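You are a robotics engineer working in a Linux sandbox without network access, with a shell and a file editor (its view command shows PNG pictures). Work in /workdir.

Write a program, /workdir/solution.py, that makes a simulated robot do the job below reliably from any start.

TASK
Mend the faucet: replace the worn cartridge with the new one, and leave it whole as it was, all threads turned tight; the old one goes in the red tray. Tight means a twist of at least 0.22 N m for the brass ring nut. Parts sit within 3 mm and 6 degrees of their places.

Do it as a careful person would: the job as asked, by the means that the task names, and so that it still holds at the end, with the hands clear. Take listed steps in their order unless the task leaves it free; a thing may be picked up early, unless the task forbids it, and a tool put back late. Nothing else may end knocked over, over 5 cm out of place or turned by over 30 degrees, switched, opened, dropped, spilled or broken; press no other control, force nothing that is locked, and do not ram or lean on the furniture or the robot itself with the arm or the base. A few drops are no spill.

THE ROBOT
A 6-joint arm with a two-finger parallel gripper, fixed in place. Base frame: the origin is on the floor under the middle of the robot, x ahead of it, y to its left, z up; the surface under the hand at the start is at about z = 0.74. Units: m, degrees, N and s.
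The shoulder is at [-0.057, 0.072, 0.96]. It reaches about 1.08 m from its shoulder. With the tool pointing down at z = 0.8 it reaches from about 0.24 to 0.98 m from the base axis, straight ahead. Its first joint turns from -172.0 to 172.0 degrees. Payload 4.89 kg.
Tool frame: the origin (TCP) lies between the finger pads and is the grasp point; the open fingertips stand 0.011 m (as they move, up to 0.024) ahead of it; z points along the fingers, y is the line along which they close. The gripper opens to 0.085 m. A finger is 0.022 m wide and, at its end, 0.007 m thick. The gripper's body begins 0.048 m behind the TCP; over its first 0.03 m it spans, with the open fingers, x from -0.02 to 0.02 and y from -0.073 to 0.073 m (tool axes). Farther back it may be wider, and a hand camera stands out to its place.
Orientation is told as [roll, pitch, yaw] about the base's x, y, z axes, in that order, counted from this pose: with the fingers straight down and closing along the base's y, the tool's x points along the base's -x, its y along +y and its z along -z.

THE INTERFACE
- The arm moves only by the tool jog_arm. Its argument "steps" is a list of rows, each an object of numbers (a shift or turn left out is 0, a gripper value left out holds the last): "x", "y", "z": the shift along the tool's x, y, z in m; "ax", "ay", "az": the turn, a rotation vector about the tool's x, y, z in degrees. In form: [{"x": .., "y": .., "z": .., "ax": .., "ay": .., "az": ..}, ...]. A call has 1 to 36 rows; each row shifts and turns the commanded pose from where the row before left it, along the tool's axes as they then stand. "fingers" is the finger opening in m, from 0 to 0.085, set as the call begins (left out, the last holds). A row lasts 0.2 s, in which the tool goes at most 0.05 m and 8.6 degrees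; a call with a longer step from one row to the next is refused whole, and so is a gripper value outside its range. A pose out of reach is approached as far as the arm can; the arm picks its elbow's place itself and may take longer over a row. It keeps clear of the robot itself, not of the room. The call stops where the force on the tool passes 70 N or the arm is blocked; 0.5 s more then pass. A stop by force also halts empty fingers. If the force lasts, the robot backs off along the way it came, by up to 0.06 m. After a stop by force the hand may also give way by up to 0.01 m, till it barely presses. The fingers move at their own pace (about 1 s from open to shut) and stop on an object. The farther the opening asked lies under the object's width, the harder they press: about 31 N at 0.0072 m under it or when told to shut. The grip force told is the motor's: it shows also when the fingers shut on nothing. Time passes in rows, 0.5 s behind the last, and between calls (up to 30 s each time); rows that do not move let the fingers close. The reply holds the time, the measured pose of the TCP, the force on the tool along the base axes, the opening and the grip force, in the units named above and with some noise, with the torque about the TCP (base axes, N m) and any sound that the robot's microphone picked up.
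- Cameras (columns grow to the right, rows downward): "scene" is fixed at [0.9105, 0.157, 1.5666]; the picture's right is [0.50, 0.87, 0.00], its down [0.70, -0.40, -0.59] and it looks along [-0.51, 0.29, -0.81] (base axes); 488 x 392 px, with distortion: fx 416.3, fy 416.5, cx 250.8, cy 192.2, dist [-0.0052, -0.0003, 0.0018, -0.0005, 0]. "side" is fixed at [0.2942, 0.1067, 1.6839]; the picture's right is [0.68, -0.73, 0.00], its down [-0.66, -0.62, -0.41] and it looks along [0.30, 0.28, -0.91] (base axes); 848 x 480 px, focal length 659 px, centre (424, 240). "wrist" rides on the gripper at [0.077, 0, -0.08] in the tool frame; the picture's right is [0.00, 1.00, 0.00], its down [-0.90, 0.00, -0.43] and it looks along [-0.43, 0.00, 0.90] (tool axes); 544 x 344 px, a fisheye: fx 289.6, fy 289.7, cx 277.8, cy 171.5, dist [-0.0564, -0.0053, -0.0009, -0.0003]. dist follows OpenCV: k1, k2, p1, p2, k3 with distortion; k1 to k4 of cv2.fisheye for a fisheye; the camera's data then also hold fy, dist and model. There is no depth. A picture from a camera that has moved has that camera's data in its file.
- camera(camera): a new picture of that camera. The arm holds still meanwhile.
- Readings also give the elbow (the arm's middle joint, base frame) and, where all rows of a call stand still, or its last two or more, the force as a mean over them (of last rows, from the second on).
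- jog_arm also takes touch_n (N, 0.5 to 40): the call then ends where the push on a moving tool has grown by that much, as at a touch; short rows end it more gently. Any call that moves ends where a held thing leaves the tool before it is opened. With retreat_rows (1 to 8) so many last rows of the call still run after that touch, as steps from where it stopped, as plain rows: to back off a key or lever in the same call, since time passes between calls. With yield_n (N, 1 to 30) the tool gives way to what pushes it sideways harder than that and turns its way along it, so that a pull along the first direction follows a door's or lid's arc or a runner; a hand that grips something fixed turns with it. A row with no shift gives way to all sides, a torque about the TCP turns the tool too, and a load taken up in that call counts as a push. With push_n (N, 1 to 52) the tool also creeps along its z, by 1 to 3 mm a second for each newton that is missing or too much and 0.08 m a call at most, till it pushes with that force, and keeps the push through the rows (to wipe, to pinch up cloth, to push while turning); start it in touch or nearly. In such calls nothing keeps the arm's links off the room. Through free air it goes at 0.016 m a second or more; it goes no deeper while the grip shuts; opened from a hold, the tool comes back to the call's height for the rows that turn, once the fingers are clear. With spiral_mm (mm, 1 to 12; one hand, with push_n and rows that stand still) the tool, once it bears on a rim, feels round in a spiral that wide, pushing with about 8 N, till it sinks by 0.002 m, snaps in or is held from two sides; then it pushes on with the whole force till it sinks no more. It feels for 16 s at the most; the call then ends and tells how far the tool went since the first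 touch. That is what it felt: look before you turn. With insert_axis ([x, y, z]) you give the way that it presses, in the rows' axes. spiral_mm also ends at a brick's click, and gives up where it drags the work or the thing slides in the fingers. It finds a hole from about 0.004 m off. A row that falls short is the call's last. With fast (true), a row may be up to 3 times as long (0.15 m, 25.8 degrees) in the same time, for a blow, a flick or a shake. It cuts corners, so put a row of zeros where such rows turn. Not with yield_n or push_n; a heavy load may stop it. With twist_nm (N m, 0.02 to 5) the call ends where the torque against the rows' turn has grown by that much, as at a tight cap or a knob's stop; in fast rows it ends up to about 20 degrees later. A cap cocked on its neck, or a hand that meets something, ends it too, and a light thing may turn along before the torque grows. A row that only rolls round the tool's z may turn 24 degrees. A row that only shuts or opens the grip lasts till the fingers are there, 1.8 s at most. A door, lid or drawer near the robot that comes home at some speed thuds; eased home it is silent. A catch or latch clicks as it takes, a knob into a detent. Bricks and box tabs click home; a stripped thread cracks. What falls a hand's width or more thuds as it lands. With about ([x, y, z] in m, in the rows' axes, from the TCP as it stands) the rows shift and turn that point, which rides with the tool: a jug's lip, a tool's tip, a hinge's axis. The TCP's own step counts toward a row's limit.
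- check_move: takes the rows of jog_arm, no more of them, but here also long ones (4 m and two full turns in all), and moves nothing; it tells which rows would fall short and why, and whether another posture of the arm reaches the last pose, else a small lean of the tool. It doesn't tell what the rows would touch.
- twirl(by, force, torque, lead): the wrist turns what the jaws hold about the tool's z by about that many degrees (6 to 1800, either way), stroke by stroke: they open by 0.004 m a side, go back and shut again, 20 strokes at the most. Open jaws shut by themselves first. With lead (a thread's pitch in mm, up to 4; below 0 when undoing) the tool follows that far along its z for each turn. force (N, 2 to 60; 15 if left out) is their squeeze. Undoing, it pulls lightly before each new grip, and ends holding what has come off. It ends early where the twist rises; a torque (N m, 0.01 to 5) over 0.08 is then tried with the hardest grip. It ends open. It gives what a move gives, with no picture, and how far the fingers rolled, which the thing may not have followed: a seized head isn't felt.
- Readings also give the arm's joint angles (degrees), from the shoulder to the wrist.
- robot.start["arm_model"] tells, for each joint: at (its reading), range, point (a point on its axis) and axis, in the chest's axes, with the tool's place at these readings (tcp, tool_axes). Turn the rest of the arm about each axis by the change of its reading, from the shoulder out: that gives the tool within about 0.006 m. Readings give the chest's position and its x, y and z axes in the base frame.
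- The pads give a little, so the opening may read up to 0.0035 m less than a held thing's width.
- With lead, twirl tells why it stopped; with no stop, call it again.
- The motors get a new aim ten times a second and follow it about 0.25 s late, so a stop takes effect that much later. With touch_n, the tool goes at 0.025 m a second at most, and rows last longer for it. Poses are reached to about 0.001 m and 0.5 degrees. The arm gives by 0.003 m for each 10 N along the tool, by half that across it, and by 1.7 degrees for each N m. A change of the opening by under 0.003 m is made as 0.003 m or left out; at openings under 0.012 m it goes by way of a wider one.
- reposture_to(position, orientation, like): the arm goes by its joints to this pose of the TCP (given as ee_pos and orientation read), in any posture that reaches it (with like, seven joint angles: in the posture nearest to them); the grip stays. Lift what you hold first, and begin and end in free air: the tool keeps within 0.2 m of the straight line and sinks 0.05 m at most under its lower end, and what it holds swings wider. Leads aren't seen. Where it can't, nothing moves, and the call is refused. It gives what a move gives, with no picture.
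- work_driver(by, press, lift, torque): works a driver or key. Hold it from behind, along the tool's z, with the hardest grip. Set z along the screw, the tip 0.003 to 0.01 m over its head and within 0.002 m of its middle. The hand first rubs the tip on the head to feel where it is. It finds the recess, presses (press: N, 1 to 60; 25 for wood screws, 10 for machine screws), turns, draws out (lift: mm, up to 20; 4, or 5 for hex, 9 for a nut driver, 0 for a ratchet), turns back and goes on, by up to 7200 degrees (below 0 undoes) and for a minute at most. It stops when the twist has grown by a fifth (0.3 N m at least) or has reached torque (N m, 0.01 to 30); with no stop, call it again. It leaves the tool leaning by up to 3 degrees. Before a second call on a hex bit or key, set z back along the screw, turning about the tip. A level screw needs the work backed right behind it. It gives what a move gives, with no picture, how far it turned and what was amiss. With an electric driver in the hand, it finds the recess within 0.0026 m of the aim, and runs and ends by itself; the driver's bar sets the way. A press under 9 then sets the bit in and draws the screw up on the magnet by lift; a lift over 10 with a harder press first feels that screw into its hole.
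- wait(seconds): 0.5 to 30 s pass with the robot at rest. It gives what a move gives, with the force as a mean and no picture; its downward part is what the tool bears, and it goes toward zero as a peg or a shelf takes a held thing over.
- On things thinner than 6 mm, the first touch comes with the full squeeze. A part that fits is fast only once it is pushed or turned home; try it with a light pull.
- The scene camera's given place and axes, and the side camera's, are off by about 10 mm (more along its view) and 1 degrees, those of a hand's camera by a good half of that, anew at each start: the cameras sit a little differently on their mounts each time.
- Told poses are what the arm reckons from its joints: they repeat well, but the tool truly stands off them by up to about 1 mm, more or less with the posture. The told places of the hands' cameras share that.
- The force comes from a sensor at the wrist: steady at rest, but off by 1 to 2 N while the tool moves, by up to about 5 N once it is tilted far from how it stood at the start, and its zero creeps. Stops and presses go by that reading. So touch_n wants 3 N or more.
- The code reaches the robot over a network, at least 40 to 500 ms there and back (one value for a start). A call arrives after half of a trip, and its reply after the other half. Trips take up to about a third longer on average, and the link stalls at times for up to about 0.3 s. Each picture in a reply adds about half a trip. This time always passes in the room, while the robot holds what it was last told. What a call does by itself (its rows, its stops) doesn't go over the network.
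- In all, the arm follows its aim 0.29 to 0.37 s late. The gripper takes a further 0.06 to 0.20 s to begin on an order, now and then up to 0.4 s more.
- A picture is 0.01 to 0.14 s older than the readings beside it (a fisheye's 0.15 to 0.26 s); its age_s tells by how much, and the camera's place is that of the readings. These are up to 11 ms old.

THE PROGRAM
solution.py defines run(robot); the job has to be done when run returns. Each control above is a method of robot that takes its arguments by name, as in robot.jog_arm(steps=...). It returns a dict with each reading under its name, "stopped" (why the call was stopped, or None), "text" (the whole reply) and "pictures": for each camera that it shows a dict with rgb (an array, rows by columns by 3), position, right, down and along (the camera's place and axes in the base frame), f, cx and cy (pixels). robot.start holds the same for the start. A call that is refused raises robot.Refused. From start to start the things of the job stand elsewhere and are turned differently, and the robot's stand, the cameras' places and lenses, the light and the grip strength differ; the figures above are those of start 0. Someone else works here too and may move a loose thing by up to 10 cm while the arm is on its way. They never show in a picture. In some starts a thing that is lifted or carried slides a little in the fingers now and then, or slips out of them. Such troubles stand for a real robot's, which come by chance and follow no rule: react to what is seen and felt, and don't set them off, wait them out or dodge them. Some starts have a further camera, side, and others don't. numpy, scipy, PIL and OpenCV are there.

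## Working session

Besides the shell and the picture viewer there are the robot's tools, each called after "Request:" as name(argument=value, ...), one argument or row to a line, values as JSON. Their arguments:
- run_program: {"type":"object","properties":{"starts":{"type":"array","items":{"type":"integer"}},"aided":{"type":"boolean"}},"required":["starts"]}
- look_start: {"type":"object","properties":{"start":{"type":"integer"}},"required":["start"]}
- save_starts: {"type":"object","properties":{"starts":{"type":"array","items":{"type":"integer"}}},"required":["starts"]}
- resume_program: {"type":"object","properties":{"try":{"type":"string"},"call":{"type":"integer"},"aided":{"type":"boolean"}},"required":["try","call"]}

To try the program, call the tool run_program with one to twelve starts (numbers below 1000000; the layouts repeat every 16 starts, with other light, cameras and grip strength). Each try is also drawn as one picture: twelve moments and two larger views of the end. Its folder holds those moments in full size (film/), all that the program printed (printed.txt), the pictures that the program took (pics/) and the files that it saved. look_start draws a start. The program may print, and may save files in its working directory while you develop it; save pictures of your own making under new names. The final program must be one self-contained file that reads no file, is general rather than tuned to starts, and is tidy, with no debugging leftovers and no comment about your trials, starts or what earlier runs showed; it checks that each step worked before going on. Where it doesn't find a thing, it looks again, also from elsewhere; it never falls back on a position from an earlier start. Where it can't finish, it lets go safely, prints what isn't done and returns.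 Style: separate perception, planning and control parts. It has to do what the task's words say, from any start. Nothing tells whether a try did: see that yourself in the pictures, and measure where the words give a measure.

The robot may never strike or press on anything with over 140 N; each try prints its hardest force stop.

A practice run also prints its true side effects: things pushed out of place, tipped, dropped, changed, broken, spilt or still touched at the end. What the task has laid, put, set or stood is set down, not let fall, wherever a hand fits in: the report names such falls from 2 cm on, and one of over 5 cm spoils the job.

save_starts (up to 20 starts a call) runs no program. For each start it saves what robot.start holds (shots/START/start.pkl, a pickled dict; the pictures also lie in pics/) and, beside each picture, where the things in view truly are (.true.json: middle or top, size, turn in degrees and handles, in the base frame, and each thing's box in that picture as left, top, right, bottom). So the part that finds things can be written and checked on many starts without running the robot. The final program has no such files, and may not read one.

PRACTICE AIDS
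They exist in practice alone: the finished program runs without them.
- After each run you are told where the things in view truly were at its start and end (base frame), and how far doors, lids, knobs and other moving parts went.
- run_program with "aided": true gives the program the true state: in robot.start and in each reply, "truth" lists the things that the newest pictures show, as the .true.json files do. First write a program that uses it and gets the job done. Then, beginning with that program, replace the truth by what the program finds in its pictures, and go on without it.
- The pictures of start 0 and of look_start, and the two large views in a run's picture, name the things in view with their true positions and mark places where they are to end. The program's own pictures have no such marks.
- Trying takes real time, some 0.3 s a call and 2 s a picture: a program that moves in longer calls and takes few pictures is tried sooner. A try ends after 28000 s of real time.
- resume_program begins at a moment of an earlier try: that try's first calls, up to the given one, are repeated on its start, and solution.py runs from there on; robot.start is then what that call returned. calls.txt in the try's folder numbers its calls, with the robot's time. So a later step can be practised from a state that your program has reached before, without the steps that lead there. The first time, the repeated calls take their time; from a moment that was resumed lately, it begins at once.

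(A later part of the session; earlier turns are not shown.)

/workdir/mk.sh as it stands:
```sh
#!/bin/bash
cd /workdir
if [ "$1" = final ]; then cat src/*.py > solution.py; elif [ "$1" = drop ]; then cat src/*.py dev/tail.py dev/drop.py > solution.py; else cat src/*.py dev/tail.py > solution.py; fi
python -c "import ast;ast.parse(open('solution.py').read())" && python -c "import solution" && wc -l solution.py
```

```bash
cd /workdir; cat src/40_find*
```

```text
# ---------------------------------------------------------------- perception: finding things

FAINTLY_SEEN, WELL_SEEN, CLEARLY_SEEN = 0.18, 0.25, 0.33
STANDING, LYING, LEANING = (5, 5, 0.3, 0.2, 0.2, 5), (5, 5, 2, 6, 6, 5), (4, 4, 4, 8, 8, 8)


def colour_share(shape, pose, views, colour):
    """How much of the shape's silhouette has this colour."""
    masks = [view.silhouette(pose.place(shape.points[::5])) & view.usable for view in views]
    return sum(view.colours[colour][mask].sum() for view, mask in zip(views, masks)) / max(np.sum(masks), 50)


def is_bare(view, points):
    """Whether the picture shows nothing but wood within these points of the table."""
    patch = view.silhouette(points) & view.usable
    return (patch & ~view.colours["wood"]).sum() <= 0.12 * patch.sum()


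def large_patches(mask, least_cells):
    labels, _ = ndimage.label(mask)
    return mask & (np.bincount(labels.ravel())[labels] > least_cells)


def colour_blobs(view, colour, least_area, grid, z):
    """The middles of the patches of a colour that are no mere lines, largest first."""
    mask = view.sample((view.colours[colour] & view.usable).astype(np.uint8), grid.points(z)) > 0
    labels, count = ndimage.label(ndimage.binary_opening(mask, iterations=max(1, round(0.008 / grid.cell))))
    areas = ndimage.sum(mask, labels, np.arange(1, count + 1)) * grid.cell ** 2
    return [grid.point(*ndimage.center_of_mass(labels == k + 1)[::-1], z) for k in np.argsort(-areas) if areas[k] > least_area]


def rough_poses(shape, guesses, views, half, step, keep):
    """The best few poses within `half` along x and y of any of the guesses."""
    line = np.arange(-half, half + step / 2, step)
    shifts = np.array([(x, y, 0.0) for x in line for y in line])
    hits = []
    for guess in guesses:
        scores = sweep(shape, guess, shifts, views)
        hits.append(Pose(guess.position + shifts[scores.argmax()], guess.axes, scores.max()))
    kept = []
    for hit in sorted(hits, key=lambda pose: -pose.score):
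        if len(kept) < keep and all(np.abs(hit.place(shape.points[::50]) - other.place(shape.points[::50])).max() > 0.012
                                    for other in kept):
            kept.append(hit)
    return kept


def settle(shape, rough, views, spread):
    """Fits a rough pose, first to the halved pictures and then to the whole ones."""
    pose = fit_outline(shape, rough, [view.halved for view in views], spread, reaches=(4, 3, 2))
    return fit_outline(shape, pose, views, spread, reaches=(3, 2, 2))


def best(poses):
    return max(poses, key=lambda pose: pose.score, default=None)


def tiles(middle, radius, pitch):
    """Points `pitch` apart that cover a disc."""
    line = pitch * np.arange(-np.ceil(radius / pitch - 0.5), np.ceil(radius / pitch - 0.5) + 1)
    return [middle + (x, y, 0.0) for x in line for y in line if np.hypot(x, y) <= radius + pitch / 2]


def likely_places(views):
    """Where the fixed cameras suggest the work lies: between the red tray and the blue cartridge."""
    grid, places = Grid((0.5, 0.0), 0.6, 1.0, 0.004), []
    for view in views:
        for tray in colour_blobs(view, "red", 0.005, grid, TABLE_GUESS + 0.015):
            blue = [spot for spot in colour_blobs(view, "blue", 0.0005, grid, TABLE_GUESS + 0.03) if apart(spot, tray) < 0.55]
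            places.append(at_height(np.mean([tray] + blue[:1], 0), TABLE_GUESS))
    return places


def find_faucet(views, middle, radius):
    """The whole faucet on its board, somewhere around `middle` on the table."""
    small = [view.halved.halved for view in views]
    guesses = [Pose(spot, turn("z", yaw)) for spot in tiles(middle, radius, 0.12) for yaw in range(0, 360, 8)]
    roughs = [fit_outline(WHOLE, rough, small, (8, 8, 3, 0.3, 0.3, 5), reaches=(3, 2))
              for rough in rough_poses(WHOLE, guesses, small, 0.06, 0.006, 10)]
    return best(settle(WHOLE, rough, views, (5, 5, 3, 0.3, 0.3, 3)) for rough in roughs)


def find_tray(views, table):
    """The red tray, or None."""
    fits = []
    for view in views:
        for spot in colour_blobs(view, "red", 0.003, table.grid, table.z + 0.014)[:1]:
            guesses = [Pose(at_height(spot, table.z), turn("z", yaw)) for yaw in range(0, 180, 6)]
            fits += [settle(TRAY, rough, views, STANDING)
                     for rough in rough_poses(TRAY, guesses, [v.halved for v in views], 0.036, 0.004, 3)]
    return best(pose for pose in fits if pose.score * colour_share(TRAY, pose, views, "red") > 0.15)


def turn_cartridge(pose, views):
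    """A standing cartridge's pose, with the yaw that its square stem and its lug show."""
    def turned(start, yaw):
        return Pose(start.position, turn("z", yaw) @ start.axes)

    def on_lug(points):
        return (points[:, 1] < -0.0173) & (np.abs(points[:, 0]) < 0.0035)

    pose = best(fit_outline(CARTRIDGE, turned(pose, yaw), views, STANDING, reaches=(3, 2, 2)) for yaw in range(0, 90, 11))
    quarters = [fit_outline(CARTRIDGE, turned(pose, yaw), views, STANDING, reaches=(2, 2, 2)) for yaw in range(0, 360, 90)]
    return max(quarters, key=lambda quarter: outline_score(CARTRIDGE, quarter, views, on_lug))


class Table:
    """What the first views show of the table: its free top, what else stands on it, and the open floor beyond its edge."""

    def __init__(self, views, faucet):
        self.z = faucet.position[2]
        self.grid = Grid(faucet.position, 0.42, 0.32, 0.004)
        self.cells = self.grid.points(self.z)
        seen = np.array([view.sees(self.cells) for view in views])
        wood = np.array([view.sample(view.colours["wood"].astype(np.uint8), self.cells) > 0 for view in views]) & seen
        self.wood = ndimage.binary_opening((wood.sum(0) >= 2) & (wood.sum(0) > 0.4 * seen.sum(0)), iterations=2)
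        fine, floor = Grid(faucet.position, 0.42, 0.32, 0.001), Grid(faucet.position, 1.3, 1.2, 0.005)
        self.level = fine.read(agreement(views, fine, self.z), self.cells) > 0.3
        on_floor = agreement(views, floor, 0.0)
        past = np.array([floor.read(on_floor, view.on_plane(view.project(self.cells), 0.0)) > 0.6 for view in views]) & seen
        self.beyond = ndimage.binary_dilation(large_patches(ndimage.binary_opening(past.any(0), iterations=3), 100), iterations=3)
        self.from_edge = self.grid.depth(~self.beyond)
        self.faucet = faucet
        self.room = self.expanse = self.from_unknown = self.unknown = None

    def map_out(self, known):
        """Parts the top from what stands around it; `known` are the points of the things of the job.

        `room` tells how far a cell lies within the top that is surely free, `expanse` within the top that may be.
        """
        covered = cKDTree(known[:, :2]).query(self.cells[..., :2])[0] < 0.025

        def around_faucet(mask):
            labels, _ = ndimage.label(ndimage.binary_closing(mask | covered, iterations=2))
            column, row = self.grid.index(self.faucet.position).astype(int)
            return ndimage.binary_fill_holes(labels == labels[row, column])

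        bare = around_faucet(self.wood)
        top = bare & around_faucet(self.level)
        self.room = self.grid.depth(top)
        self.expanse = self.grid.depth(bare & (self.grid.depth(self.grid.depth(~top) < 0.06) > 0.055))
        taken = ~(bare | self.beyond)
        heights = np.minimum(2.5 * self.grid.depth(taken), 0.28)
        self.unknown = (self.cells + heights[..., None] * UP)[::2, ::2][taken[::2, ::2]]
        self.from_unknown = self.grid.depth(heights < 0.05)


class Scene:
    """Where everything is believed to be."""

    def __init__(self, table, faucet, tray, parts):
        self.table, self.faucet, self.tray, self.parts = table, faucet, tray, parts
        self.clutter = []       # points of things that turned up where a part was to be put down
        for part in parts:
            if part.seated:
                part.pose = self.seat(part)

    def seat(self, part):
        return Pose(self.faucet.position + part.seat * UP, self.faucet.axes)

    def things(self, without=None):
        """Points on the things of the job."""
        return np.concatenate([self.faucet.place(BODY.points), self.tray.place(TRAY.points), *self.clutter] +
                              [part.pose.place(part.shape.points[::2]) for part in self.parts if part.pose and part is not without])

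    def obstacles(self, without=None):
        return np.concatenate([self.things(without), self.table.unknown])

    def in_tray(self, point):
        return bool((np.abs(self.tray.local(point)[:2]) < TRAY.high[:2] - 0.005).all())

    def floor(self, point):
        """The height of what a thing at this place would rest on."""
        if BOARD[0].inside(at_height(self.faucet.local(point), 0.008)):
            return self.table.z + BOARD_TOP
        return self.table.z + TRAY_FLOOR * self.in_tray(point)

    def explained(self, view, part):
        """A mask of the pixels whose edges things other than this part account for."""
        pixels = np.dstack(np.indices(view.usable.shape)[::-1])
        mask = (self.table.grid.read(self.table.expanse, view.on_plane(pixels, self.table.z)) < 0.012).astype(np.uint8)
        for shape, pose in ((BODY, self.faucet), (TRAY, self.tray)):
            for pixel, normal in zip(*drawn_outline(view, shape, pose)[1:]):
                ends = np.round(pixel + np.outer((-4, 4), normal[::-1] * (1, -1))).astype(int)
                cv2.line(mask, ends[0].tolist(), ends[1].tolist(), 1, 6)
        shiny = [self.faucet.place(solid.edges()[:, 0]) for solid in (*SPOUT, TRUNK)]
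        for points in shiny + [other.pose.place(other.shape.points) for other in self.parts if other.pose and other is not part]:
            mask |= view.silhouette(points)
        return mask

    def on_faucet(self, point):
        return apart(point, self.faucet.position) < 0.035 and point[2] > self.table.z + 0.08

    def rating(self, part, pose, views, doubted):
        """The pose's score: 0 where the part cannot be, and less for each reason to doubt it."""
        middle, points = pose.place(part.shape.middle), pose.place(part.shape.points)
        others = [other.middle for other in self.parts if other is not part and other.pose and not other.seated]
        resting = self.table.z - 0.006 < points[:, 2].min() < self.floor(middle) + 0.006
        in_the_way = BODY.inside(self.faucet.local(points + 0.003 * UP)).mean() > 0.05
        if any(apart(middle, other) < 0.025 for other in others) or not self.table.grid.read(self.table.expanse, middle) > 0:
            return 0.0
        if not self.on_faucet(middle) and (in_the_way or not resting):
            return 0.0
        doubts = [np.mean([view.sees(points[None]) for view in views]) / 0.7,
                  colour_share(part.shape, pose, views, part.colour) / 0.2,
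                  0.9 if pose.tilt > ASKEW else 1.0,
                  0.6 if any(apart(middle, other.place(part.shape.middle)) < 0.015 for other in doubted) else 1.0]
        if self.on_faucet(middle):
            upper = outline_score(part.shape, pose, views, lambda local: local[:, 2] > 0.69 * part.shape.high[2])
            doubts.append(upper / max(pose.score, 0.01))
        return pose.score * np.prod(np.minimum(doubts, 1.0))


def resting_poses(shape, rest, spot):
    """The poses of a shape that rests in this way with its middle over the spot."""
    roll, pitch, yaws = rest
    axes = turn("xy", (roll, pitch))
    offset = -at_height(axes @ shape.middle, (shape.points @ axes[2]).min())
    return [Pose(spot + turn("z", yaw) @ offset, turn("z", yaw) @ axes) for yaw in yaws]


def poses_on_table(part, scene, views, middle, radius):
    """Fits of the part, in each way that it can rest, on the table or the board within `radius` of `middle`."""
    small, pitch = [view.halved for view in views], min(0.08, 2 * radius)
    for z in (scene.table.z, scene.table.z + BOARD_TOP):
        spots = [spot for spot in tiles(at_height(middle, z), radius, pitch)
                 if any(abs(scene.floor(near) - z) < 0.006 for near in tiles(spot, pitch / 2, pitch / 2))
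                 and scene.table.grid.read(scene.table.expanse, np.array(tiles(spot, pitch / 2, pitch / 2))).any()]
        for rest in part.rests:
            guesses = [pose for spot in spots for pose in resting_poses(part.shape, rest, spot)]
            for rough in rough_poses(part.shape, guesses, small, pitch / 2, 0.0025, 4):
                yield settle(part.shape, rough, views, LYING if rough.tilt > ASKEW else STANDING)


def poses_on_faucet(part, scene, views):
    """Fits of the part in its seat, on the rims above it, and hanging over the uppermost rim."""
    small, seat = [view.halved for view in views], scene.seat(part).position
    for rise in (0.0, part.slack + 0.003, part.rim):
        for rough in rough_poses(part.shape, resting_poses(part.shape, part.rests[0], seat + rise * UP), small, 0.003, 0.003, 2):
            yield settle(part.shape, rough, views, (2, 2, 3, 2, 2, 5))
    for pitch in (25, 50, 80) if part.shape is not CARTRIDGE else ():
        guesses = [Pose(seat + (part.rim + 0.003) * UP, turn("yz", (pitch, yaw))) for yaw in range(0, 360, 15)]
        for rough in rough_poses(part.shape, guesses, small, 0.009, 0.003, 2):
            yield settle(part.shape, rough, views, LEANING)


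def find_part(part, scene, views, middle, radius, doubted=()):
    """The likeliest pose of the part, standing or fallen, on the faucet or within `radius` of `middle`; or None.

    Poses near the `doubted` ones count for less.
    """
    wary = views if part.colour == "blue" else [view.doubting(scene.explained(view, part)) for view in views]
    searches = [(wary, poses_on_table(part, scene, wary, middle, radius))]
    if apart(middle, scene.faucet.position) < radius + 0.05:
        searches.append((views, poses_on_faucet(part, scene, views)))
    supports, found = cKDTree(scene.obstacles(without=part)), []
    for used, fits in searches:
        rated = sorted((replace(pose, score=scene.rating(part, pose, used, doubted)) for pose in fits), key=lambda pose: -pose.score)
        found += rated[:1]
        for rested in rated[:3]:
            leaning = settle(part.shape, settle(part.shape, rested, used, LEANING), used, LEANING)
            if supports.query(leaning.place(part.shape.points))[0].min() < 0.005:
                found.append(replace(leaning, score=0.85 * scene.rating(part, leaning, used, doubted)))
    return best(pose for pose in found if pose.score > 0)
```

```bash
cd /workdir; cat src/50_plan* src/60_arm*
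```

```text
# ---------------------------------------------------------------- planning

BASE = np.array([0.06, 0.0, 0.96])             # where the arm's first two axes cross
ARM_LENGTH, WRIST_RADIUS, WRIST_RANGE = 0.812, 0.06, 165
TOOL_LINK, WRIST_LINK, SIDE_LINK = 0.242, 0.1, 0.134
CAMERA_PLACE, CAMERA_SIGHT = np.array([0.077, 0.0, -0.08]), np.array([-0.43, 0.0, 0.903])
LEAST_PITCH, MOST_PITCH = -30, 66              # beyond these, the camera or the wrist would meet the table
MARGIN = 0.018


def easy_yaw(point):
    """The hand's yaw above this point with the wrist in the middle of its range."""
    return bearing(point - BASE) - np.degrees(np.arcsin(min(SIDE_LINK / apart(point, BASE), 1.0)))


def wound(yaw, point):
    """The winding of this yaw that is nearest to the middle of the wrist's range above the point."""
    return easy_yaw(point) + wrap(yaw - easy_yaw(point))


def wrist_joints(hand):
    """The places of the wrist's three joints, from the hand to the forearm."""
    middle = hand.position - TOOL_LINK * hand.axes[:, 2]
    side = heading(easy_yaw(middle) + 90)
    before = middle - WRIST_LINK * unit(np.cross(hand.axes[:, 2], side))
    return np.array([middle, before, before - SIDE_LINK * side])


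def within_length(hand):
    return np.linalg.norm(wrist_joints(hand)[2] - BASE) < ARM_LENGTH


def reachable(hand, table):
    """Whether the arm can take this pose; a hand that leans far keeps its wrist away from things of unknown height."""
    joints = wrist_joints(hand)
    swings_free = abs(hand.pitch) <= 30 or table.grid.read(table.from_unknown, joints).min() > WRIST_RADIUS + 0.04
    return (within_length(hand) and swings_free and joints[:, 2].min() > table.z + WRIST_RADIUS + 0.015
            and abs(hand.yaw - easy_yaw(joints[0])) < WRIST_RANGE - 0.3 * abs(hand.pitch))


def drawn_in(hand):
    """The same pose, brought as much nearer to the robot as the arm's length asks."""
    while not within_length(hand) and apart(hand.position, BASE) > 0.4:
        hand = hand.shifted(-0.004 * heading(bearing(hand.position - BASE)))
    return hand


def sunk(hand, least):
    """The same pose, as much lower as the arm's length asks, but not under `least`."""
    while not within_length(hand) and hand.position[2] - 0.004 > least:
        hand = hand.raised(-0.004)
    return hand


def aimed_at(target, distance, yaw, pitch=0.0):
    """The hand's pose that has the target in the middle of its picture."""
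    axes = Hand(target, yaw, pitch).axes
    return Hand(target - axes @ (CAMERA_PLACE + distance * CAMERA_SIGHT), yaw, pitch)


def viewpoint(point, yaw, height, table):
    """The hand's pose for a look at the table at this point: above it, or leaning towards it where that is too far."""
    spot = at_height(point, table.z)
    poses = [Hand(spot + height * UP, yaw)] + [aimed_at(spot, height + 0.11, yaw, pitch) for pitch in (-10, 20, -20, 40, -30, 60)]
    return next((hand for hand in poses if reachable(hand, table)), poses[0])


def hand_boxes(gap):
    """The hand as boxes in the tool's frame: from and to in x, the same in y, and the front in z."""
    boxes = [(-0.045, 0.045, -0.045, 0.045, -0.075), (-0.02, 0.02, -0.073, 0.073, -0.045), (0.03, 0.11, -0.04, 0.04, -0.055)]
    for half, thickness, front in ((0.011, 0.008, 0.024), (0.016, 0.022, -0.012)):
        boxes += [(-half, half, gap / 2, gap / 2 + thickness, front), (-half, half, -gap / 2 - thickness, -gap / 2, front)]
    return np.array(boxes)


def travel_boxes(gap, load=None):
    """The hand's boxes, with one more for the load or for the space between the fingers."""
    low, high = ((-0.011, -gap / 2), (0.011, gap / 2, 0.024)) if load is None else (load.min(0), load.max(0))
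    return np.vstack([hand_boxes(gap), (low[0], high[0], low[1], high[1], high[2])])


def lowest(hand, boxes):
    """The height of the boxes' lowest corner."""
    x, y, z = hand.axes[2]
    return hand.position[2] + ((x * boxes[:, :2]).min(1) + (y * boxes[:, 2:4]).min(1) + z * boxes[:, 4]).min()


def clearance(hand, boxes, obstacles):
    """The least signed distance from the obstacles to the wrist and to the boxes, each drawn out back to the wrist."""
    x, y, z = ((obstacles - hand.position) @ hand.axes).T[:, None]
    x_from, x_to, y_from, y_to, front = boxes.T[..., None]
    gaps = np.array([np.maximum(x_from - x, x - x_to), np.maximum(y_from - y, y - y_to), np.maximum(z - front, -TOOL_LINK - z)])
    to_boxes = np.linalg.norm(np.maximum(gaps, 0), axis=0) + np.minimum(gaps.max(0), 0)
    to_wrist = np.linalg.norm(obstacles - wrist_joints(hand)[:, None], axis=-1) - WRIST_RADIUS
    return float(min(to_boxes.min(), to_wrist.min()))


def safe_height(start, goal, boxes, scene, obstacles):
    """The lowest height at which the hand passes from above `start` to above `goal`.

    It stays clear of everything known, and of any part that may have been put in its way.
    """
    z = scene.table.z + CARTRIDGE.high[2] + MARGIN - min(lowest(hand.at(0), boxes) for hand in (start, goal))
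    count = int(apart(start.position, goal.position) / 0.015 + (abs(goal.yaw - start.yaw) + abs(goal.pitch - start.pitch)) / 8)
    for share in np.linspace(1, 0, count + 1):
        while (z < scene.table.z + 0.34
               and clearance(drawn_in(start.at(z)).towards(drawn_in(goal.at(z)), share), boxes, obstacles) < MARGIN):
            z += 0.004
    return z


def route(start, goal, boxes, scene, obstacles):
    """The stops of a way up, across with the fingers down, and down to the goal."""
    corners = [start, replace(start, pitch=0.0), replace(goal, pitch=0.0), goal]
    z = max(safe_height(a, b, boxes, scene, obstacles) for a, b in zip(corners, corners[1:]))
    raised = [corner.at(max(corner.position[2], z)) for corner in corners]
    stops = [sunk(raised[0], start.position[2]), *raised, sunk(raised[-1], goal.position[2]), goal]
    return [drawn_in(stop) for stop in stops]


@dataclass
class Grip:
    """How to take a part: the hand's pose, the width between the pads, and the opening on the way in."""
    hand: Hand
    width: float
    gap: float
    entry: Hand = None      # where the hand comes down and goes up, if it cannot do so at the part itself

    def resembles(self, other):
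        return (apart(self.hand.position, other.hand.position) < 0.004
                and abs(self.hand.yaw - other.hand.yaw) + abs(self.hand.pitch - other.hand.pitch) < 14)


def top_grips(part, final_yaw, scene):
    """Grips from above on a standing part that can then be turned to `final_yaw`, each with its cost."""
    place, faucet = part.pose.place(part.hold * UP), scene.faucet.position
    for grip in part.grips:
        hand = Hand(place, wound(part.pose.yaw + grip, place))
        end = 0.0 if final_yaw is None or part.round else wrap(final_yaw + grip - easy_yaw(faucet))
        aslant = abs(wrap(grip, 180)) if part.shape is LEVER else 0.0
        if abs(end) < WRIST_RANGE - 10:
            yield Grip(hand, part.width, part.width), abs(hand.yaw - easy_yaw(place)) + abs(end) + 2 * aslant


def tipping_yaw(part, pose):
    """The yaw of a hand that can tip the fallen part up about the line along which the fingers close."""
    return pose.yaw + 90 if part.shape is LEVER and pose.tilt > 150 else bearing(-pose.axes[:, 2])


def tipping_pitch(part, grasp):
    """The hand's pitch that brings the held part nearest to upright; 0 if this grasp does not lend itself to it."""
    x, _, z = grasp.axes[:, 2]
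    pitch = wrap(np.degrees(np.arctan2(x, -z)) - 60) + 60
    handle_swings = part.shape is LEVER and abs(grasp.axes[1, 0]) < 0.975 and pitch > MOST_PITCH
    useless = abs(pitch) < 10 or pitch < LEAST_PITCH - 10 or handle_swings
    return 0.0 if useless else float(np.clip(pitch, LEAST_PITCH, MOST_PITCH))


def pinches(part, scene):
    """Grips across the part's axis, each with its cost: mostly the tilt that is left after tipping it.

    For a part that stands they are a last resort, which brings it out of a far or narrow place.
    """
    place, fallen = part.pose.place(part.pinch * UP), part.pose.tilt > FALLEN
    floor = max(part.pose.place(part.shape.points)[:, 2].min(), scene.floor(place))
    for yaw in tipping_yaw(part, part.pose) + np.arange(0, 360, 15):
        askew = abs(heading(yaw + 90) @ part.pose.axes[:, 2])
        for pitch in range(LEAST_PITCH, MOST_PITCH, 15) if askew < 0.3 else ():
            hand = Hand(place, wound(yaw, place), pitch)
            hand.position = place - 0.012 * hand.axes[:, 2]
            beside = max(scene.floor(place + side * (part.girth / 2 + 0.015) * heading(yaw + 90)) for side in (-1, 1))
            ground = max(floor, beside if beside < place[2] - 0.003 else floor)
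            hand = hand.raised(max(0.0, ground + 0.002 - lowest(hand, hand_boxes(part.girth))))
            grasp = hand.grasp_of(part.pose)
            tipped = replace(hand, pitch=tipping_pitch(part, grasp))
            left = tipped.carries(grasp).tilt
            useful = fallen and (tipped.pitch or not pitch or left < FALLEN)
            if fallen or pitch:
                cost = 10 * left + abs(hand.yaw - easy_yaw(place)) + 3 * max(pitch, 0) + 1500 * (not useful)
                yield Grip(hand, part.girth, part.girth + 0.03 * askew), cost


def ways_out(part, scene):
    """Ways on which the part comes free without catching on the faucet: a level shift, and the steps along it and up."""
    points = part.pose.place(part.shape.points) + 0.003 * UP
    for shift in [np.zeros(3)] + [length * heading(angle) for length in (0.02, 0.04, 0.07) for angle in range(0, 360, 30)]:
        steps = [share * shift for share in np.linspace(0, 1, 5)] + [shift + rise * UP for rise in np.arange(0.01, 0.1, 0.01)]
        caught = [BODY.inside(scene.faucet.local(points + step)).sum() for step in steps]
        if max(caught) <= caught[0] + 5:
            yield shift, steps


def choose_grip(part, scene, final_yaw, failed):
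    """The best grip on the part that has a clear way in and out; those that have failed come last."""
    obstacles, choices = scene.obstacles(without=part), []
    obstacles = obstacles[np.linalg.norm(obstacles - part.middle, axis=1) < 0.4]
    from_above = top_grips(part, final_yaw, scene) if part.pose.tilt <= FALLEN else ()
    for snug, cost in (*from_above, *(() if part.seated else pinches(part, scene))):
        for spare in (0.02, 0.01) if reachable(snug.hand, scene.table) else ():
            grip = replace(snug, gap=snug.gap + spare)
            room = min(clearance(grip.hand, hand_boxes(grip.gap), obstacles), 0.01)
            choices.append((room * (spare / 0.02) ** 0.5 - 5e-6 * cost - 0.01 * sum(map(grip.resembles, failed)), grip))
    if not choices:
        raise Mishap(f"the {part.name} is out of reach")
    grips = [grip for _, grip in sorted(choices, key=lambda choice: -choice[0])]
    ways = [] if part.seated else list(ways_out(part, scene))
    obstacles = np.concatenate([obstacles, part.pose.place(part.shape.points)])
    for least, grip, (shift, steps) in itertools.product((0.001, -0.003), grips, ways):
        if all(clearance(grip.hand.shifted(step), hand_boxes(grip.gap), obstacles) > least for step in steps):
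            return replace(grip, entry=grip.hand.shifted(shift) if shift.any() else None)
    return grips[0]


def parking_turns(part, grasp, yaw, easy):
    """Ways to turn the hand for setting the part down, each with the pinch that has to follow if it will not yet stand."""
    origin, pitch = np.zeros(3), tipping_pitch(part, grasp)
    left = Hand(origin, 0.0, pitch).carries(grasp)
    if not pitch and left.tilt <= FALLEN:
        return [[Hand(origin, yaw)], [Hand(origin, easy)]]
    offset = 0.0 if pitch else tipping_yaw(part, left)
    return [[Hand(origin, easy + wrap(aside - offset), pitch), Hand(origin, easy + aside, LEAST_PITCH)][:1 + (left.tilt > FALLEN)]
            for aside in (-90, -70, -110, -50, -30, -10, 90, 70)]


def parking_place(part, grasp, gap, yaw, scene):
    """The hand's pose for setting the held part down on free table: near the faucet, far from the edge, clear of all."""
    obstacles, faucet = scene.obstacles(without=part), scene.faucet.position
    from_above, boxes, spots = cKDTree(obstacles[:, :2]), hand_boxes(gap + 0.02), np.array(tiles(faucet, 0.32, 0.01))
    costs = np.linalg.norm(spots - faucet, axis=1) + np.maximum(0.22 - scene.table.grid.read(scene.table.from_edge, spots), 0)
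    choices = []
    for rank, hands in enumerate(parking_turns(part, grasp, yaw, easy_yaw(faucet))):
        points = hands[0].carries(grasp).place(part.shape.points)
        rise = -min(points[:, 2].min(), lowest(hands[0], boxes) + 0.002)
        spread = spots[:, None] + points[::10]
        spaces = np.minimum(scene.table.grid.read(scene.table.room, spread) - 0.02, from_above.query(spread[..., :2])[0]).min(1)
        choices += [(cost + 0.03 * rank + 10 * max(0.04 - space, 0), spot + rise * UP, hands)
                    for spot, cost, space in zip(spots, costs, spaces) if space > 0.012]
    for _, position, hands in sorted(choices, key=lambda choice: choice[0]):
        hands = [replace(hand, position=position) for hand in hands]
        if all(reachable(hand, scene.table) and clearance(hand, boxes, obstacles) > 0.01 for hand in hands):
            return hands[0]
    raise Trouble(f"there is no room to put the {part.name} down")

# ---------------------------------------------------------------- control

STILL = {"x": 0.0}
GIVE = 0.0003


class Arm:
    """Moves the hand, and knows what it holds."""

    def __init__(self, robot):
        self.robot, self.reading = robot, robot.start
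        self.width = None

    @property
    def hand(self):
        roll, pitch, yaw = self.reading["orientation"]
        winding = self.reading["joint angles"][0] - self.reading["joint angles"][-1]
        return Hand(np.array(self.reading["ee_pos"], float), winding + wrap(yaw - winding), pitch, roll)

    @property
    def gap(self):
        return self.reading["finger_gap"]

    @property
    def lift(self):
        """The upward force on the tool."""
        return self.reading.get("mean force", self.reading["ft_force"])[2]

    def told(self, words):
        return words in self.reading["text"]

    def grips(self, width):
        return abs(self.gap - width) < 0.004 and self.reading["grip_force"] > 10

    def jog(self, rows, **options):
        """Runs the rows; tells whether they ran to their end."""
        self.reading = self.robot.jog_arm(steps=rows, **options)
        if self.width and (self.told("left the tool") or not self.grips(self.width)):
            self.width = None
            raise Mishap("a part slipped out of the fingers")
        return not self.reading["stopped"]

    def move(self, goal, pace=0.04, **options):
        """Goes straight to the goal by `pace` a row; tells whether it got there."""
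        start, goal = self.hand, drawn_in(goal)
        turning = abs(goal.yaw - start.yaw) + abs(goal.pitch - start.pitch) + abs(goal.roll - start.roll)
        count = int(max(np.linalg.norm(goal.position - start.position) / pace, turning / 8)) + 1
        way, rows = [start.towards(goal, k / count) for k in range(count + 1)], []
        for a, b in zip(way, way[1:]):
            step = np.append((b.position - a.position) @ a.axes, Rotation.from_matrix(a.axes.T @ b.axes).as_rotvec(degrees=True))
            rows.append(dict(zip(("x", "y", "z", "ax", "ay", "az"), step.tolist())))
        rows.append(STILL)
        return all(self.jog(rows[k:k + 36], **options) for k in range(0, len(rows), 36))

    def align(self, goal):
        """Takes out what is left of the error after a move."""
        for _ in range(3):
            if apart(self.hand.position, goal.position) > 0.0003 or abs(self.hand.yaw - goal.yaw) > 0.7:
                self.move(goal)

    def lower(self, goal, pace=0.002):
        """Goes down to the goal or to the first touch; tells whether it touched."""
        return not self.move(goal, pace, touch_n=4)

    def open(self, gap):
        self.width = None
        self.jog([STILL], fingers=min(gap, OPEN))

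    def close(self, width):
        self.jog([STILL, STILL], fingers=0.0)
        if not self.grips(width):
            raise Mishap("the fingers did not close on the part")
        self.width = width

    def push(self, force, **options):
        """Presses along the tool, then eases off."""
        self.jog([STILL] * 4, push_n=force, **options)
        report = self.reading["text"]
        self.jog([{"z": -GIVE * max(self.lift - 1, 0)}, STILL])
        return report

    def feel_home(self, seat, rim, slack, yaws):
        """Lowers the held part into its seat, trying these small turns; tells whether it went in."""
        for yaw in yaws:
            aim = replace(seat, yaw=seat.yaw + yaw)
            above = aim.raised(rim + 0.011)
            self.move(above, 0.01)
            self.align(above)
            self.lower(aim.raised(-0.003))
            for _ in range(2):
                before = self.hand.position[2]
                if before - seat.position[2] > 0.0025:
                    self.push(10, spiral_mm=4)
                if before - self.hand.position[2] < 0.002:
                    break
                self.lower(self.hand.at(seat.position[2] - 0.003))
            if self.hand.position[2] - seat.position[2] < slack:
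                return True
            self.move(self.hand.at(above.position[2]), 0.005)
        return False

    def twirl(self, degrees, **options):
        """Turns a nut on its thread."""
        self.width = None
        self.reading = self.robot.twirl(by=degrees, lead=float(np.copysign(1.5, degrees)), force=25, **options)

    def resists_twist(self, torque):
        """Whether the gripped nut bears this twist without turning on."""
        start = self.hand
        stopped = not self.jog([{"az": 0.4}] * 30, twist_nm=torque)
        firm = stopped and start.yaw - self.hand.yaw < 8
        self.open(self.gap + 0.02)
        return firm

    def resists_pull(self, unloaded, force):
        """Whether the gripped part stays put under a light pull."""
        start, firm = self.hand, False
        for _ in range(10):
            self.jog([{"z": -0.0004}, STILL, STILL, STILL])
            firm = unloaded - self.lift > force
            if firm or self.told("pop"):
                break
        self.lower(self.hand.at(start.position[2]))
        return firm
```

```bash
cd /workdir; cat src/70_job*
```

```text
# ---------------------------------------------------------------- the job

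TRIES = 9
TIGHT = 0.4
# Views of the table around the faucet: offset of the aim in x and y, distance, yaw and pitch.
SURVEY = ((-0.08, -0.08, 0.30, 0, 20), (0.0, -0.05, 0.36, 0, 0), (-0.05, -0.05, 0.33, 45, 0), (-0.02, -0.03, 0.33, 90, -10),
          (0.0, -0.05, 0.33, 135, 0), (0.0, -0.05, 0.33, 180, 0), (-0.05, -0.08, 0.30, 180, 20), (-0.05, -0.08, 0.30, 90, 20))
# Ever wider searches for a lost part: radius, height of the hand, and its yaws.
SEARCH = ((0.14, 0.22, (0, 90)), (0.14, 0.2, (180, -45)), (0.35, 0.3, (45, 135)), (0.35, 0.3, (0, 90, 180)))


class Job:
    def __init__(self, robot):
        self.robot, self.arm = robot, Arm(robot)
        self.lever, self.dome, self.nut, self.worn, self.new = self.parts = faucet_parts()
        self.mount, self.scene = np.zeros(6), None
        self.held = self.grasp = None
        self.failed_grips, self.phantoms = [], []       # since a part was last taken; phantoms are poses that held nothing

    @property
    def load(self):
        """The points of the held part in the tool's frame."""
        return self.grasp.place(self.held.shape.points) if self.held else None

    # ---- looking

    def look(self):
        view = View(self.robot.camera(camera="wrist")["pictures"]["wrist"], self.mount)
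        hand = self.arm.hand
        view.hide_hand(hand, self.arm.gap)
        if self.held:
            view.hide(hand.position + self.load @ hand.axes.T)
        view.faucet = self.scene and self.scene.faucet
        return view

    def look_from_above(self, point, yaws, height=0.125):
        views = []
        for yaw in yaws:
            self.hover(viewpoint(point, yaw, height, self.scene.table))
            views.append(self.look())
        return views

    def spot_faucet(self):
        """Rough poses of the faucet, seen from the height at which the hand starts."""
        z = self.arm.hand.position[2]
        cameras = [name for name in self.robot.start["pictures"] if name != "wrist"]
        places = likely_places([View(self.robot.camera(camera=name)["pictures"][name]) for name in cameras])
        places += [at_height(BASE + 0.7 * heading(angle), TABLE_GUESS) for angle in (50, 30, 70, 10, -10)]
        for place in places:
            views = []
            for yaw in (60, 120):
                self.arm.move(aimed_at(place, 0.42, yaw).at(z))
                views.append(self.look())
            faucet = find_faucet(views, place, 0.22)
            if faucet.score > WELL_SEEN:
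                yield faucet

    def survey(self):
        """Calibrates the camera and maps the faucet, the tray, the new cartridge and the free table."""
        for rough in self.spot_faucet():
            views = []
            for x, y, distance, yaw, pitch in SURVEY:
                self.arm.move(aimed_at(at_height(rough.position + (x, y, 0), TABLE_GUESS + 0.02), distance, yaw, pitch))
                views.append(self.look())
            self.arm.move(Hand(self.arm.hand.position, 90).at(self.robot.start["ee_pos"][2]))
            mount, z, agreeing = calibrate(views, rough.position + (-0.05, -0.05, 0))
            faucet = find_faucet(views[1::2], at_height(rough.position, z), 0.05)
            faucet = fit_outline(WHOLE, faucet, views, (3, 3, 1, 0.05, 0.05, 2))
            if agreeing > 100 and faucet.score > 1.25 * WELL_SEEN:
                break
        else:
            raise Trouble("the faucet was not found")
        self.mount, faucet = mount, Pose(faucet.position, turn("z", faucet.yaw))
        table = Table(views, faucet)
        tray = find_tray(views[::2], table) or find_tray(views[1::2], table)
        if not tray:
            raise Trouble("the red tray was not found")
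        self.scene = Scene(table, faucet, tray, self.parts)
        for view in views:
            view.faucet = faucet
        blue = [spot for view in views for spot in colour_blobs(view, "blue", 0.0005, table.grid, table.z + 0.02)]
        table.map_out(np.vstack([self.scene.things(), *blue]))
        self.new.pose = find_part(self.new, self.scene, views[1::2], faucet.position, 0.35)
        if not self.new.pose:
            self.new.pose = Pose(faucet.position - (0.15, 0, 0))
            self.locate(self.new)
        table.map_out(self.scene.things())

    def inspect(self, part, doubted=()):
        """Looks closely at where the part should be; returns the pose that fits best there, or None."""
        middle, keyed = part.middle, part is self.new and not part.seated
        yaws = [easy_yaw(middle) + yaw for yaw in ((-135, -45, 45, 135) if keyed else (-45, 45))]
        views = self.look_from_above(middle, yaws if self.arm.hand.yaw < easy_yaw(middle) else yaws[::-1])
        if part.seated:
            return fit_outline(part.shape, part.pose, views, (2, 2, 1.5, 0.2, 0.2, 2), reaches=(3, 2, 2))
        pose = find_part(part, self.scene, views, middle, 0.03, doubted)
        if not pose or pose.score < CLEARLY_SEEN or apart(pose.place(part.shape.middle), middle) > 0.02:
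            pose = find_part(part, self.scene, views, middle, 0.1, doubted)
        if pose and part.shape is CARTRIDGE and pose.tilt < ASKEW:
            return replace(turn_cartridge(pose, views), score=pose.score)
        return pose

    def confirm(self, part):
        """Whether a close look shows the part where it should be."""
        pose = self.inspect(part)
        return bool(pose and pose.score > WELL_SEEN)

    def search(self, part, last, stage, doubted):
        """Looks over the table from higher up; returns the likeliest pose of the part, or None."""
        radius, height, yaws = stage
        middle = last if radius < 0.3 else self.scene.faucet.position - (0.05, 0.05, 0)
        return find_part(part, self.scene, self.look_from_above(middle, yaws, height), middle, radius, doubted)

    def locate(self, part):
        """Finds the part: where it was last, else around there, else anywhere on the table."""
        last, sightings = part.middle, []
        for stage in (None, *SEARCH):
            if stage:
                part.seated = False
                part.pose = self.search(part, last, stage, self.phantoms + sightings) or part.pose
            pose = self.inspect(part, self.phantoms + sightings)
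            if pose:
                sightings.append(pose)
                expected = np.linalg.norm(pose.place(part.shape.middle) - last) < 0.008
                if pose.score > (WELL_SEEN if expected else CLEARLY_SEEN):
                    break
        if not sightings or best(sightings).score < FAINTLY_SEEN:
            raise Trouble(f"the {part.name} was not found")
        part.pose = best(sightings)

    # ---- handling

    def travel(self, goal):
        """Up, across and down to the goal, clear of everything known."""
        arm = self.arm
        for stop in route(arm.hand, goal, travel_boxes(arm.gap, self.load), self.scene, self.scene.obstacles(without=self.held)):
            hand = arm.hand
            if np.linalg.norm(stop.position - hand.position) > 0.003 or abs(stop.yaw - hand.yaw) + abs(stop.pitch - hand.pitch) > 2:
                if not arm.move(stop, 0.025 if self.held else 0.04):
                    raise Mishap("the hand was stopped on its way")

    def hover(self, goal):
        """Travels to the lowest safe height above the goal."""
        z = safe_height(goal, goal, travel_boxes(self.arm.gap, self.load), self.scene, self.scene.obstacles(without=self.held))
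        self.travel(goal.at(max(z, goal.position[2])))

    def reach(self, part, grip):
        """Brings the open fingers round the part, after a last look at it."""
        self.hover(grip.entry or grip.hand)
        now = fit_outline(part.shape, part.pose, [self.look()], STANDING, reaches=(4, 3, 2))
        if now.score < 0.7 * WELL_SEEN or apart(now.place(part.shape.middle), part.middle) > 0.003:
            raise Mishap(f"the {part.name} has moved")
        self.arm.open(grip.gap)
        if any(self.arm.lower(stop, 0.005) for stop in (grip.entry, grip.hand) if stop):
            raise Mishap(f"something is in the way of the {part.name}")
        self.arm.align(grip.hand)

    def take(self, part, final_yaw=None):
        """Grips the part and draws it clear of where it is; tells whether it is held upright from above."""
        self.locate(part)
        for other in self.parts:
            if other is not part and not (part.seated or other.seated) and apart(other.middle, part.middle) < 0.08:
                self.locate(other)
        arm, grip = self.arm, choose_grip(part, self.scene, final_yaw, self.failed_grips)
        self.failed_grips.append(grip)
        self.reach(part, grip)
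        grasp = arm.hand.grasp_of(part.pose)
        if part is self.nut and part.seated:
            self.unscrew()
        part.seated = False
        try:
            arm.close(grip.width)
        except Mishap:
            self.phantoms += [part.pose] if arm.gap < 0.003 else []
            raise
        way = [arm.hand.raised(0.003), grip.entry.raised(0.003), grip.entry.raised(0.015)] if grip.entry else [arm.hand.raised(0.015)]
        if not all(arm.move(stop, 0.003, touch_n=25) for stop in way):
            raise Mishap(f"the {part.name} is stuck")
        self.held, self.grasp, self.failed_grips, self.phantoms = part, grasp, [], []
        return part.pose.tilt <= ASKEW and not grip.hand.pitch

    def unscrew(self):
        """Undoes the nut until a light pull lifts it."""
        arm, grip = self.arm, self.scene.seat(self.nut).place(self.nut.hold * UP)
        for degrees in (900, 250, 250, 250, 500, 500, 1000):
            arm.twirl(-degrees, torque=1.0)
            if arm.told("come off"):
                return
            arm.move(Hand(grip, arm.hand.yaw), 0.004)
            arm.close(self.nut.width)
            if arm.move(arm.hand.raised(0.005), 0.001, touch_n=6):
                return
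        raise Trouble("the nut does not come off")

    def let_go(self, rise=0.04):
        """Opens the fingers a little, draws the hand up, and opens them wide."""
        self.held = None
        if self.arm.reading["grip_force"] > 10:
            self.arm.open(self.arm.gap + 0.02)
        self.arm.move(self.arm.hand.raised(rise), 0.02)
        self.arm.open(OPEN)

    def set_down(self, goal):
        """Lowers the held part until it rests, with the hand at about `goal`, and lets it go; tells whether it could."""
        if all(self.arm.lower(goal.raised(0.014), 0.005) for _ in range(2)):
            return False
        self.arm.lower(goal.raised(-0.005))
        self.held.pose = goal.carries(self.grasp)
        self.let_go()
        return True

    def park(self):
        """Puts the held part on a free piece of the table, tipping it towards upright if it had fallen."""
        part = self.held
        for _ in range(TRIES):
            goal = parking_place(part, self.grasp, self.arm.gap, self.arm.hand.yaw, self.scene)
            self.hover(goal)
            spot = at_height(goal.position, self.scene.table.z)
            footprint = (goal.carries(self.grasp).place(part.shape.points) - spot) * (1.3, 1.3, 0) + spot
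            if is_bare(self.look(), footprint) and self.set_down(goal):
                return
            self.scene.clutter.append(spot + CARTRIDGE.points[::2])
        raise Trouble(f"there is no room to put the {part.name} down")

    def take_upright(self, part, final_yaw=None):
        """Takes the part and tells whether it is held upright; if not, it is set down nearer to upright."""
        if not self.take(part, final_yaw):
            self.park()
        return self.held is part

    def put_in_tray(self):
        for rise in np.linspace(0.1, 0.2, TRIES):
            expected = self.scene.tray.position
            spot = expected - 0.012 * heading(bearing(expected - BASE)) + (TRAY_FLOOR + self.held.hold) * UP
            goal = Hand(spot, self.arm.hand.yaw if reachable(Hand(spot, self.arm.hand.yaw), self.scene.table) else easy_yaw(spot))
            self.hover(drawn_in(goal.raised(rise)))
            tray = find_tray([self.look()], self.scene.table)
            self.scene.tray = tray or self.scene.tray
            if tray and apart(tray.position, expected) < 0.008:
                self.hover(goal)
                if self.set_down(goal):
                    return
        raise Trouble("the red tray was not found")

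    def recover(self):
        """After a mishap: empties the hand and draws it up, so that the next try begins with a look."""
        arm = self.arm
        if self.held:
            if arm.width:
                arm.lower(arm.hand.at(self.scene.table.z))
            under = at_height(arm.hand.position, self.scene.floor(arm.hand.position))
            self.held.pose = Pose(under, turn("z", arm.hand.carries(self.grasp).yaw))
        self.let_go()

    def persist(self, attempt, *arguments):
        """Repeats an attempt until it tells that its aim is reached."""
        why = "it did not work"
        for _ in range(TRIES):
            try:
                if attempt(*arguments):
                    return
            except Mishap as mishap:
                why = str(mishap)
                self.recover()
        raise Trouble(why)

    # ---- the steps

    def take_off(self, part):
        if not part.seated:
            self.locate(part)
        if apart(part.middle, self.scene.faucet.position) < 0.08:
            self.take(part)
            self.park()
            self.locate(part)
        return apart(part.middle, self.scene.faucet.position) >= 0.08

    def find_axis(self):
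        """The bare brass nut shows the faucet's axis more exactly than the chrome did."""
        middle = self.scene.faucet.position
        views = self.look_from_above(middle, easy_yaw(middle) + np.array([135, 45, -45, -135]))
        nut = fit_outline(NUT, Pose(middle + (self.nut.seat - 0.004) * UP), views, (2, 2, 2, 0.1, 0.1, 1))
        if nut.score > WELL_SEEN:
            self.scene.faucet.position = at_height(nut.position, middle[2])
            self.nut.pose, self.worn.pose = Pose(nut.position), self.scene.seat(self.worn)
        return nut.score > WELL_SEEN

    def discard(self, part):
        if not self.take_upright(part):
            return False
        self.put_in_tray()
        self.locate(part)
        return self.scene.in_tray(part.middle)

    def put_on(self, part):
        arm, seat = self.arm, self.scene.seat(part)
        if not self.take_upright(part, seat.yaw):
            return False
        yaw = easy_yaw(seat.position) if part.round else arm.hand.yaw + seat.yaw - arm.hand.carries(self.grasp).yaw
        goal = Hand(seat.position + part.hold * UP, wound(yaw, seat.position))
        self.travel(goal.raised(part.rim + MARGIN))
        if not arm.feel_home(goal, part.rim, part.slack, (0, 0) if part.round else (0, 5, -5, 10, -10)):
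            self.park()
            return False
        arm.push(8)
        self.let_go()
        part.pose, part.seated = seat, True
        part.seated = self.confirm(part)
        return part.seated

    def tighten(self):
        arm, seat = self.arm, self.scene.seat(self.nut)
        grip = Hand(seat.position + self.nut.hold * UP, easy_yaw(seat.position))
        self.hover(grip)
        arm.open(self.nut.width + 0.02)
        for _ in range(4):
            arm.lower(replace(grip, yaw=arm.hand.yaw), 0.004)
            arm.twirl(1500, torque=TIGHT)
            if arm.reading["stopped"]:
                break
        arm.close(self.nut.width)
        tight = arm.resists_twist(0.3)
        self.let_go()
        return tight

    def press_lever(self):
        """Presses the lever onto the stem with the shut fingertips, then tries it with a light pull."""
        arm, seat = self.arm, self.scene.seat(self.lever)
        grip = Hand(seat.position + self.lever.hold * UP, wound(seat.yaw, seat.position))
        self.hover(grip)
        arm.jog([STILL], fingers=0.0)
        arm.lower(grip.raised(fingertip(0.0) - 0.004))
        any("snap" in arm.push(force) for force in (30, 38, 46))
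        arm.move(grip.raised(0.04), 0.01)
        arm.open(self.lever.width + 0.02)
        arm.lower(grip, 0.004)
        arm.jog([STILL] * 4)
        unloaded = arm.lift
        arm.close(self.lever.width)
        fast = arm.resists_pull(unloaded, 2.5)
        self.let_go()
        self.lever.pose = seat
        return fast and self.confirm(self.lever)

    def steps(self):
        return [("find the parts", self.survey),
                ("take the lever off", lambda: self.persist(self.take_off, self.lever)),
                ("take the dome off", lambda: self.persist(self.take_off, self.dome)),
                ("find the faucet's axis", lambda: self.persist(self.find_axis)),
                ("unscrew the nut", lambda: self.persist(self.take_off, self.nut)),
                ("put the worn cartridge in the tray", lambda: self.persist(self.discard, self.worn)),
                ("put the new cartridge in", lambda: self.persist(self.put_on, self.new)),
                ("put the nut on", lambda: self.persist(self.put_on, self.nut)),
                ("tighten the nut", lambda: self.persist(self.tighten)),
                ("put the dome on", lambda: self.persist(self.put_on, self.dome)),
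                ("put the lever on", lambda: self.persist(self.put_on, self.lever)),
                ("press the lever home", lambda: self.persist(self.press_lever))]

    def withdraw(self):
        """Puts down whatever is still held and takes the hand clear."""
        try:
            if self.held:
                self.park()
        except (Trouble, Mishap):
            pass
        self.recover()
        hand = self.arm.hand
        self.arm.move(Hand(hand.position, hand.yaw).at(self.robot.start["ee_pos"][2]))


def run(robot):
    job = Job(robot)
    steps = job.steps()
    for done, (name, step) in enumerate(steps):
        try:
            step()
        except (Trouble, Mishap, robot.Refused) as trouble:
            print(f"Could not {name}: {trouble}. Not done: {', '.join(left for left, _ in steps[done:])}.")
            break
    else:
        print("The faucet is mended, and the worn cartridge is in the red tray.")
    job.withdraw()
```

```bash
cd /workdir; ./mk.sh drop; cat dev/t_plan2.py; ls runs | tail -30
```

```text
1787 solution.py
from t_re import *
rng=np.random.default_rng(int(sys.argv[1]))
for run in sys.argv[2:]:
    scene,parts,L,view=rebuild(run); F=scene.faucet.position; print(run,F,'easy',round(easy_yaw(F)),flush=True)
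    for p in parts[:3]: p.pose=None
    stats={}
    for k in range(40):
        part=parts[rng.choice([0,0,1,2,3])]; keep=part.pose; part.seated=False
        rest=part.rests[0] if rng.random()<0.35 else part.rests[rng.integers(len(part.rests))]
        while True:
            spot=F+np.append(rng.normal(0,0.08,2),0); spot[2]=scene.floor(spot); P=resting_poses(part.shape,rest,spot); part.pose=P[rng.integers(len(P))]
            pts=part.pose.place(part.shape.points)
            if not BODY.inside(scene.faucet.local(pts+0.002*UP)).any() and cKDTree(scene.obstacles(without=part)).query(pts+0.004*UP)[0].min()>0.002 and (scene.table.grid.read(scene.table.room,pts)>0).all(): break
        s=f"  {part.name} {rest[:2]} at {np.round((spot-F)*1000)} r{apart(spot,BASE):.2f}:"; t=time.time(); kind='ok'
        try:
            g=choose_grip(part,scene,None,[]); h=g.hand; obs=np.concatenate([scene.obstacles(without=part),pts]); c=clearance(h,hand_boxes(g.gap),obs)
            shift=(g.entry.position-h.position) if g.entry else np.zeros(3)
            ok=any(np.allclose(sh,shift) and all(clearance(h.shifted(st),hand_boxes(g.gap),obs)>0.001 for st in steps) for sh,steps in ways_out(part,scene))
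            kind='BLOCKED' if not ok else 'entry' if g.entry else 'pinchstand' if h.pitch and part.pose.tilt<30 else 'ok'
            s+=f" y{h.yaw-easy_yaw(h.position):.0f} p{h.pitch:.0f} c{c*1000:.0f} shift {np.round(shift[:2]*1000)} {time.time()-t:.0f}s"
            grasp=h.grasp_of(part.pose); goal=parking_place(part,grasp,g.width,h.yaw,scene)
            s+=f" -> p{goal.pitch:.0f} tilt {goal.carries(grasp).tilt:.0f}"
        except (Mishap,Trouble) as e: s+=' '+str(e); kind='FAIL'
        stats[kind]=stats.get(kind,0)+1
        if kind!='ok' or time.time()-t>8: print(kind,s,flush=True)
        part.pose=keep; part.seated=part is parts[3]
    print(stats)
006_start0
007_start0
008_start0
009_start0
010_start0
011_start1
012_start2
012_start5
013_start5
014_start5
015_start1
015_start3
015_start4
016_start1
016_start4
016_start9
017_start10
017_start11
017_start4
017_start6
017_start7
017_start8
018_start1
018_start12
018_start13
018_start14
018_start15
018_start2
018_start3
018_start7
```

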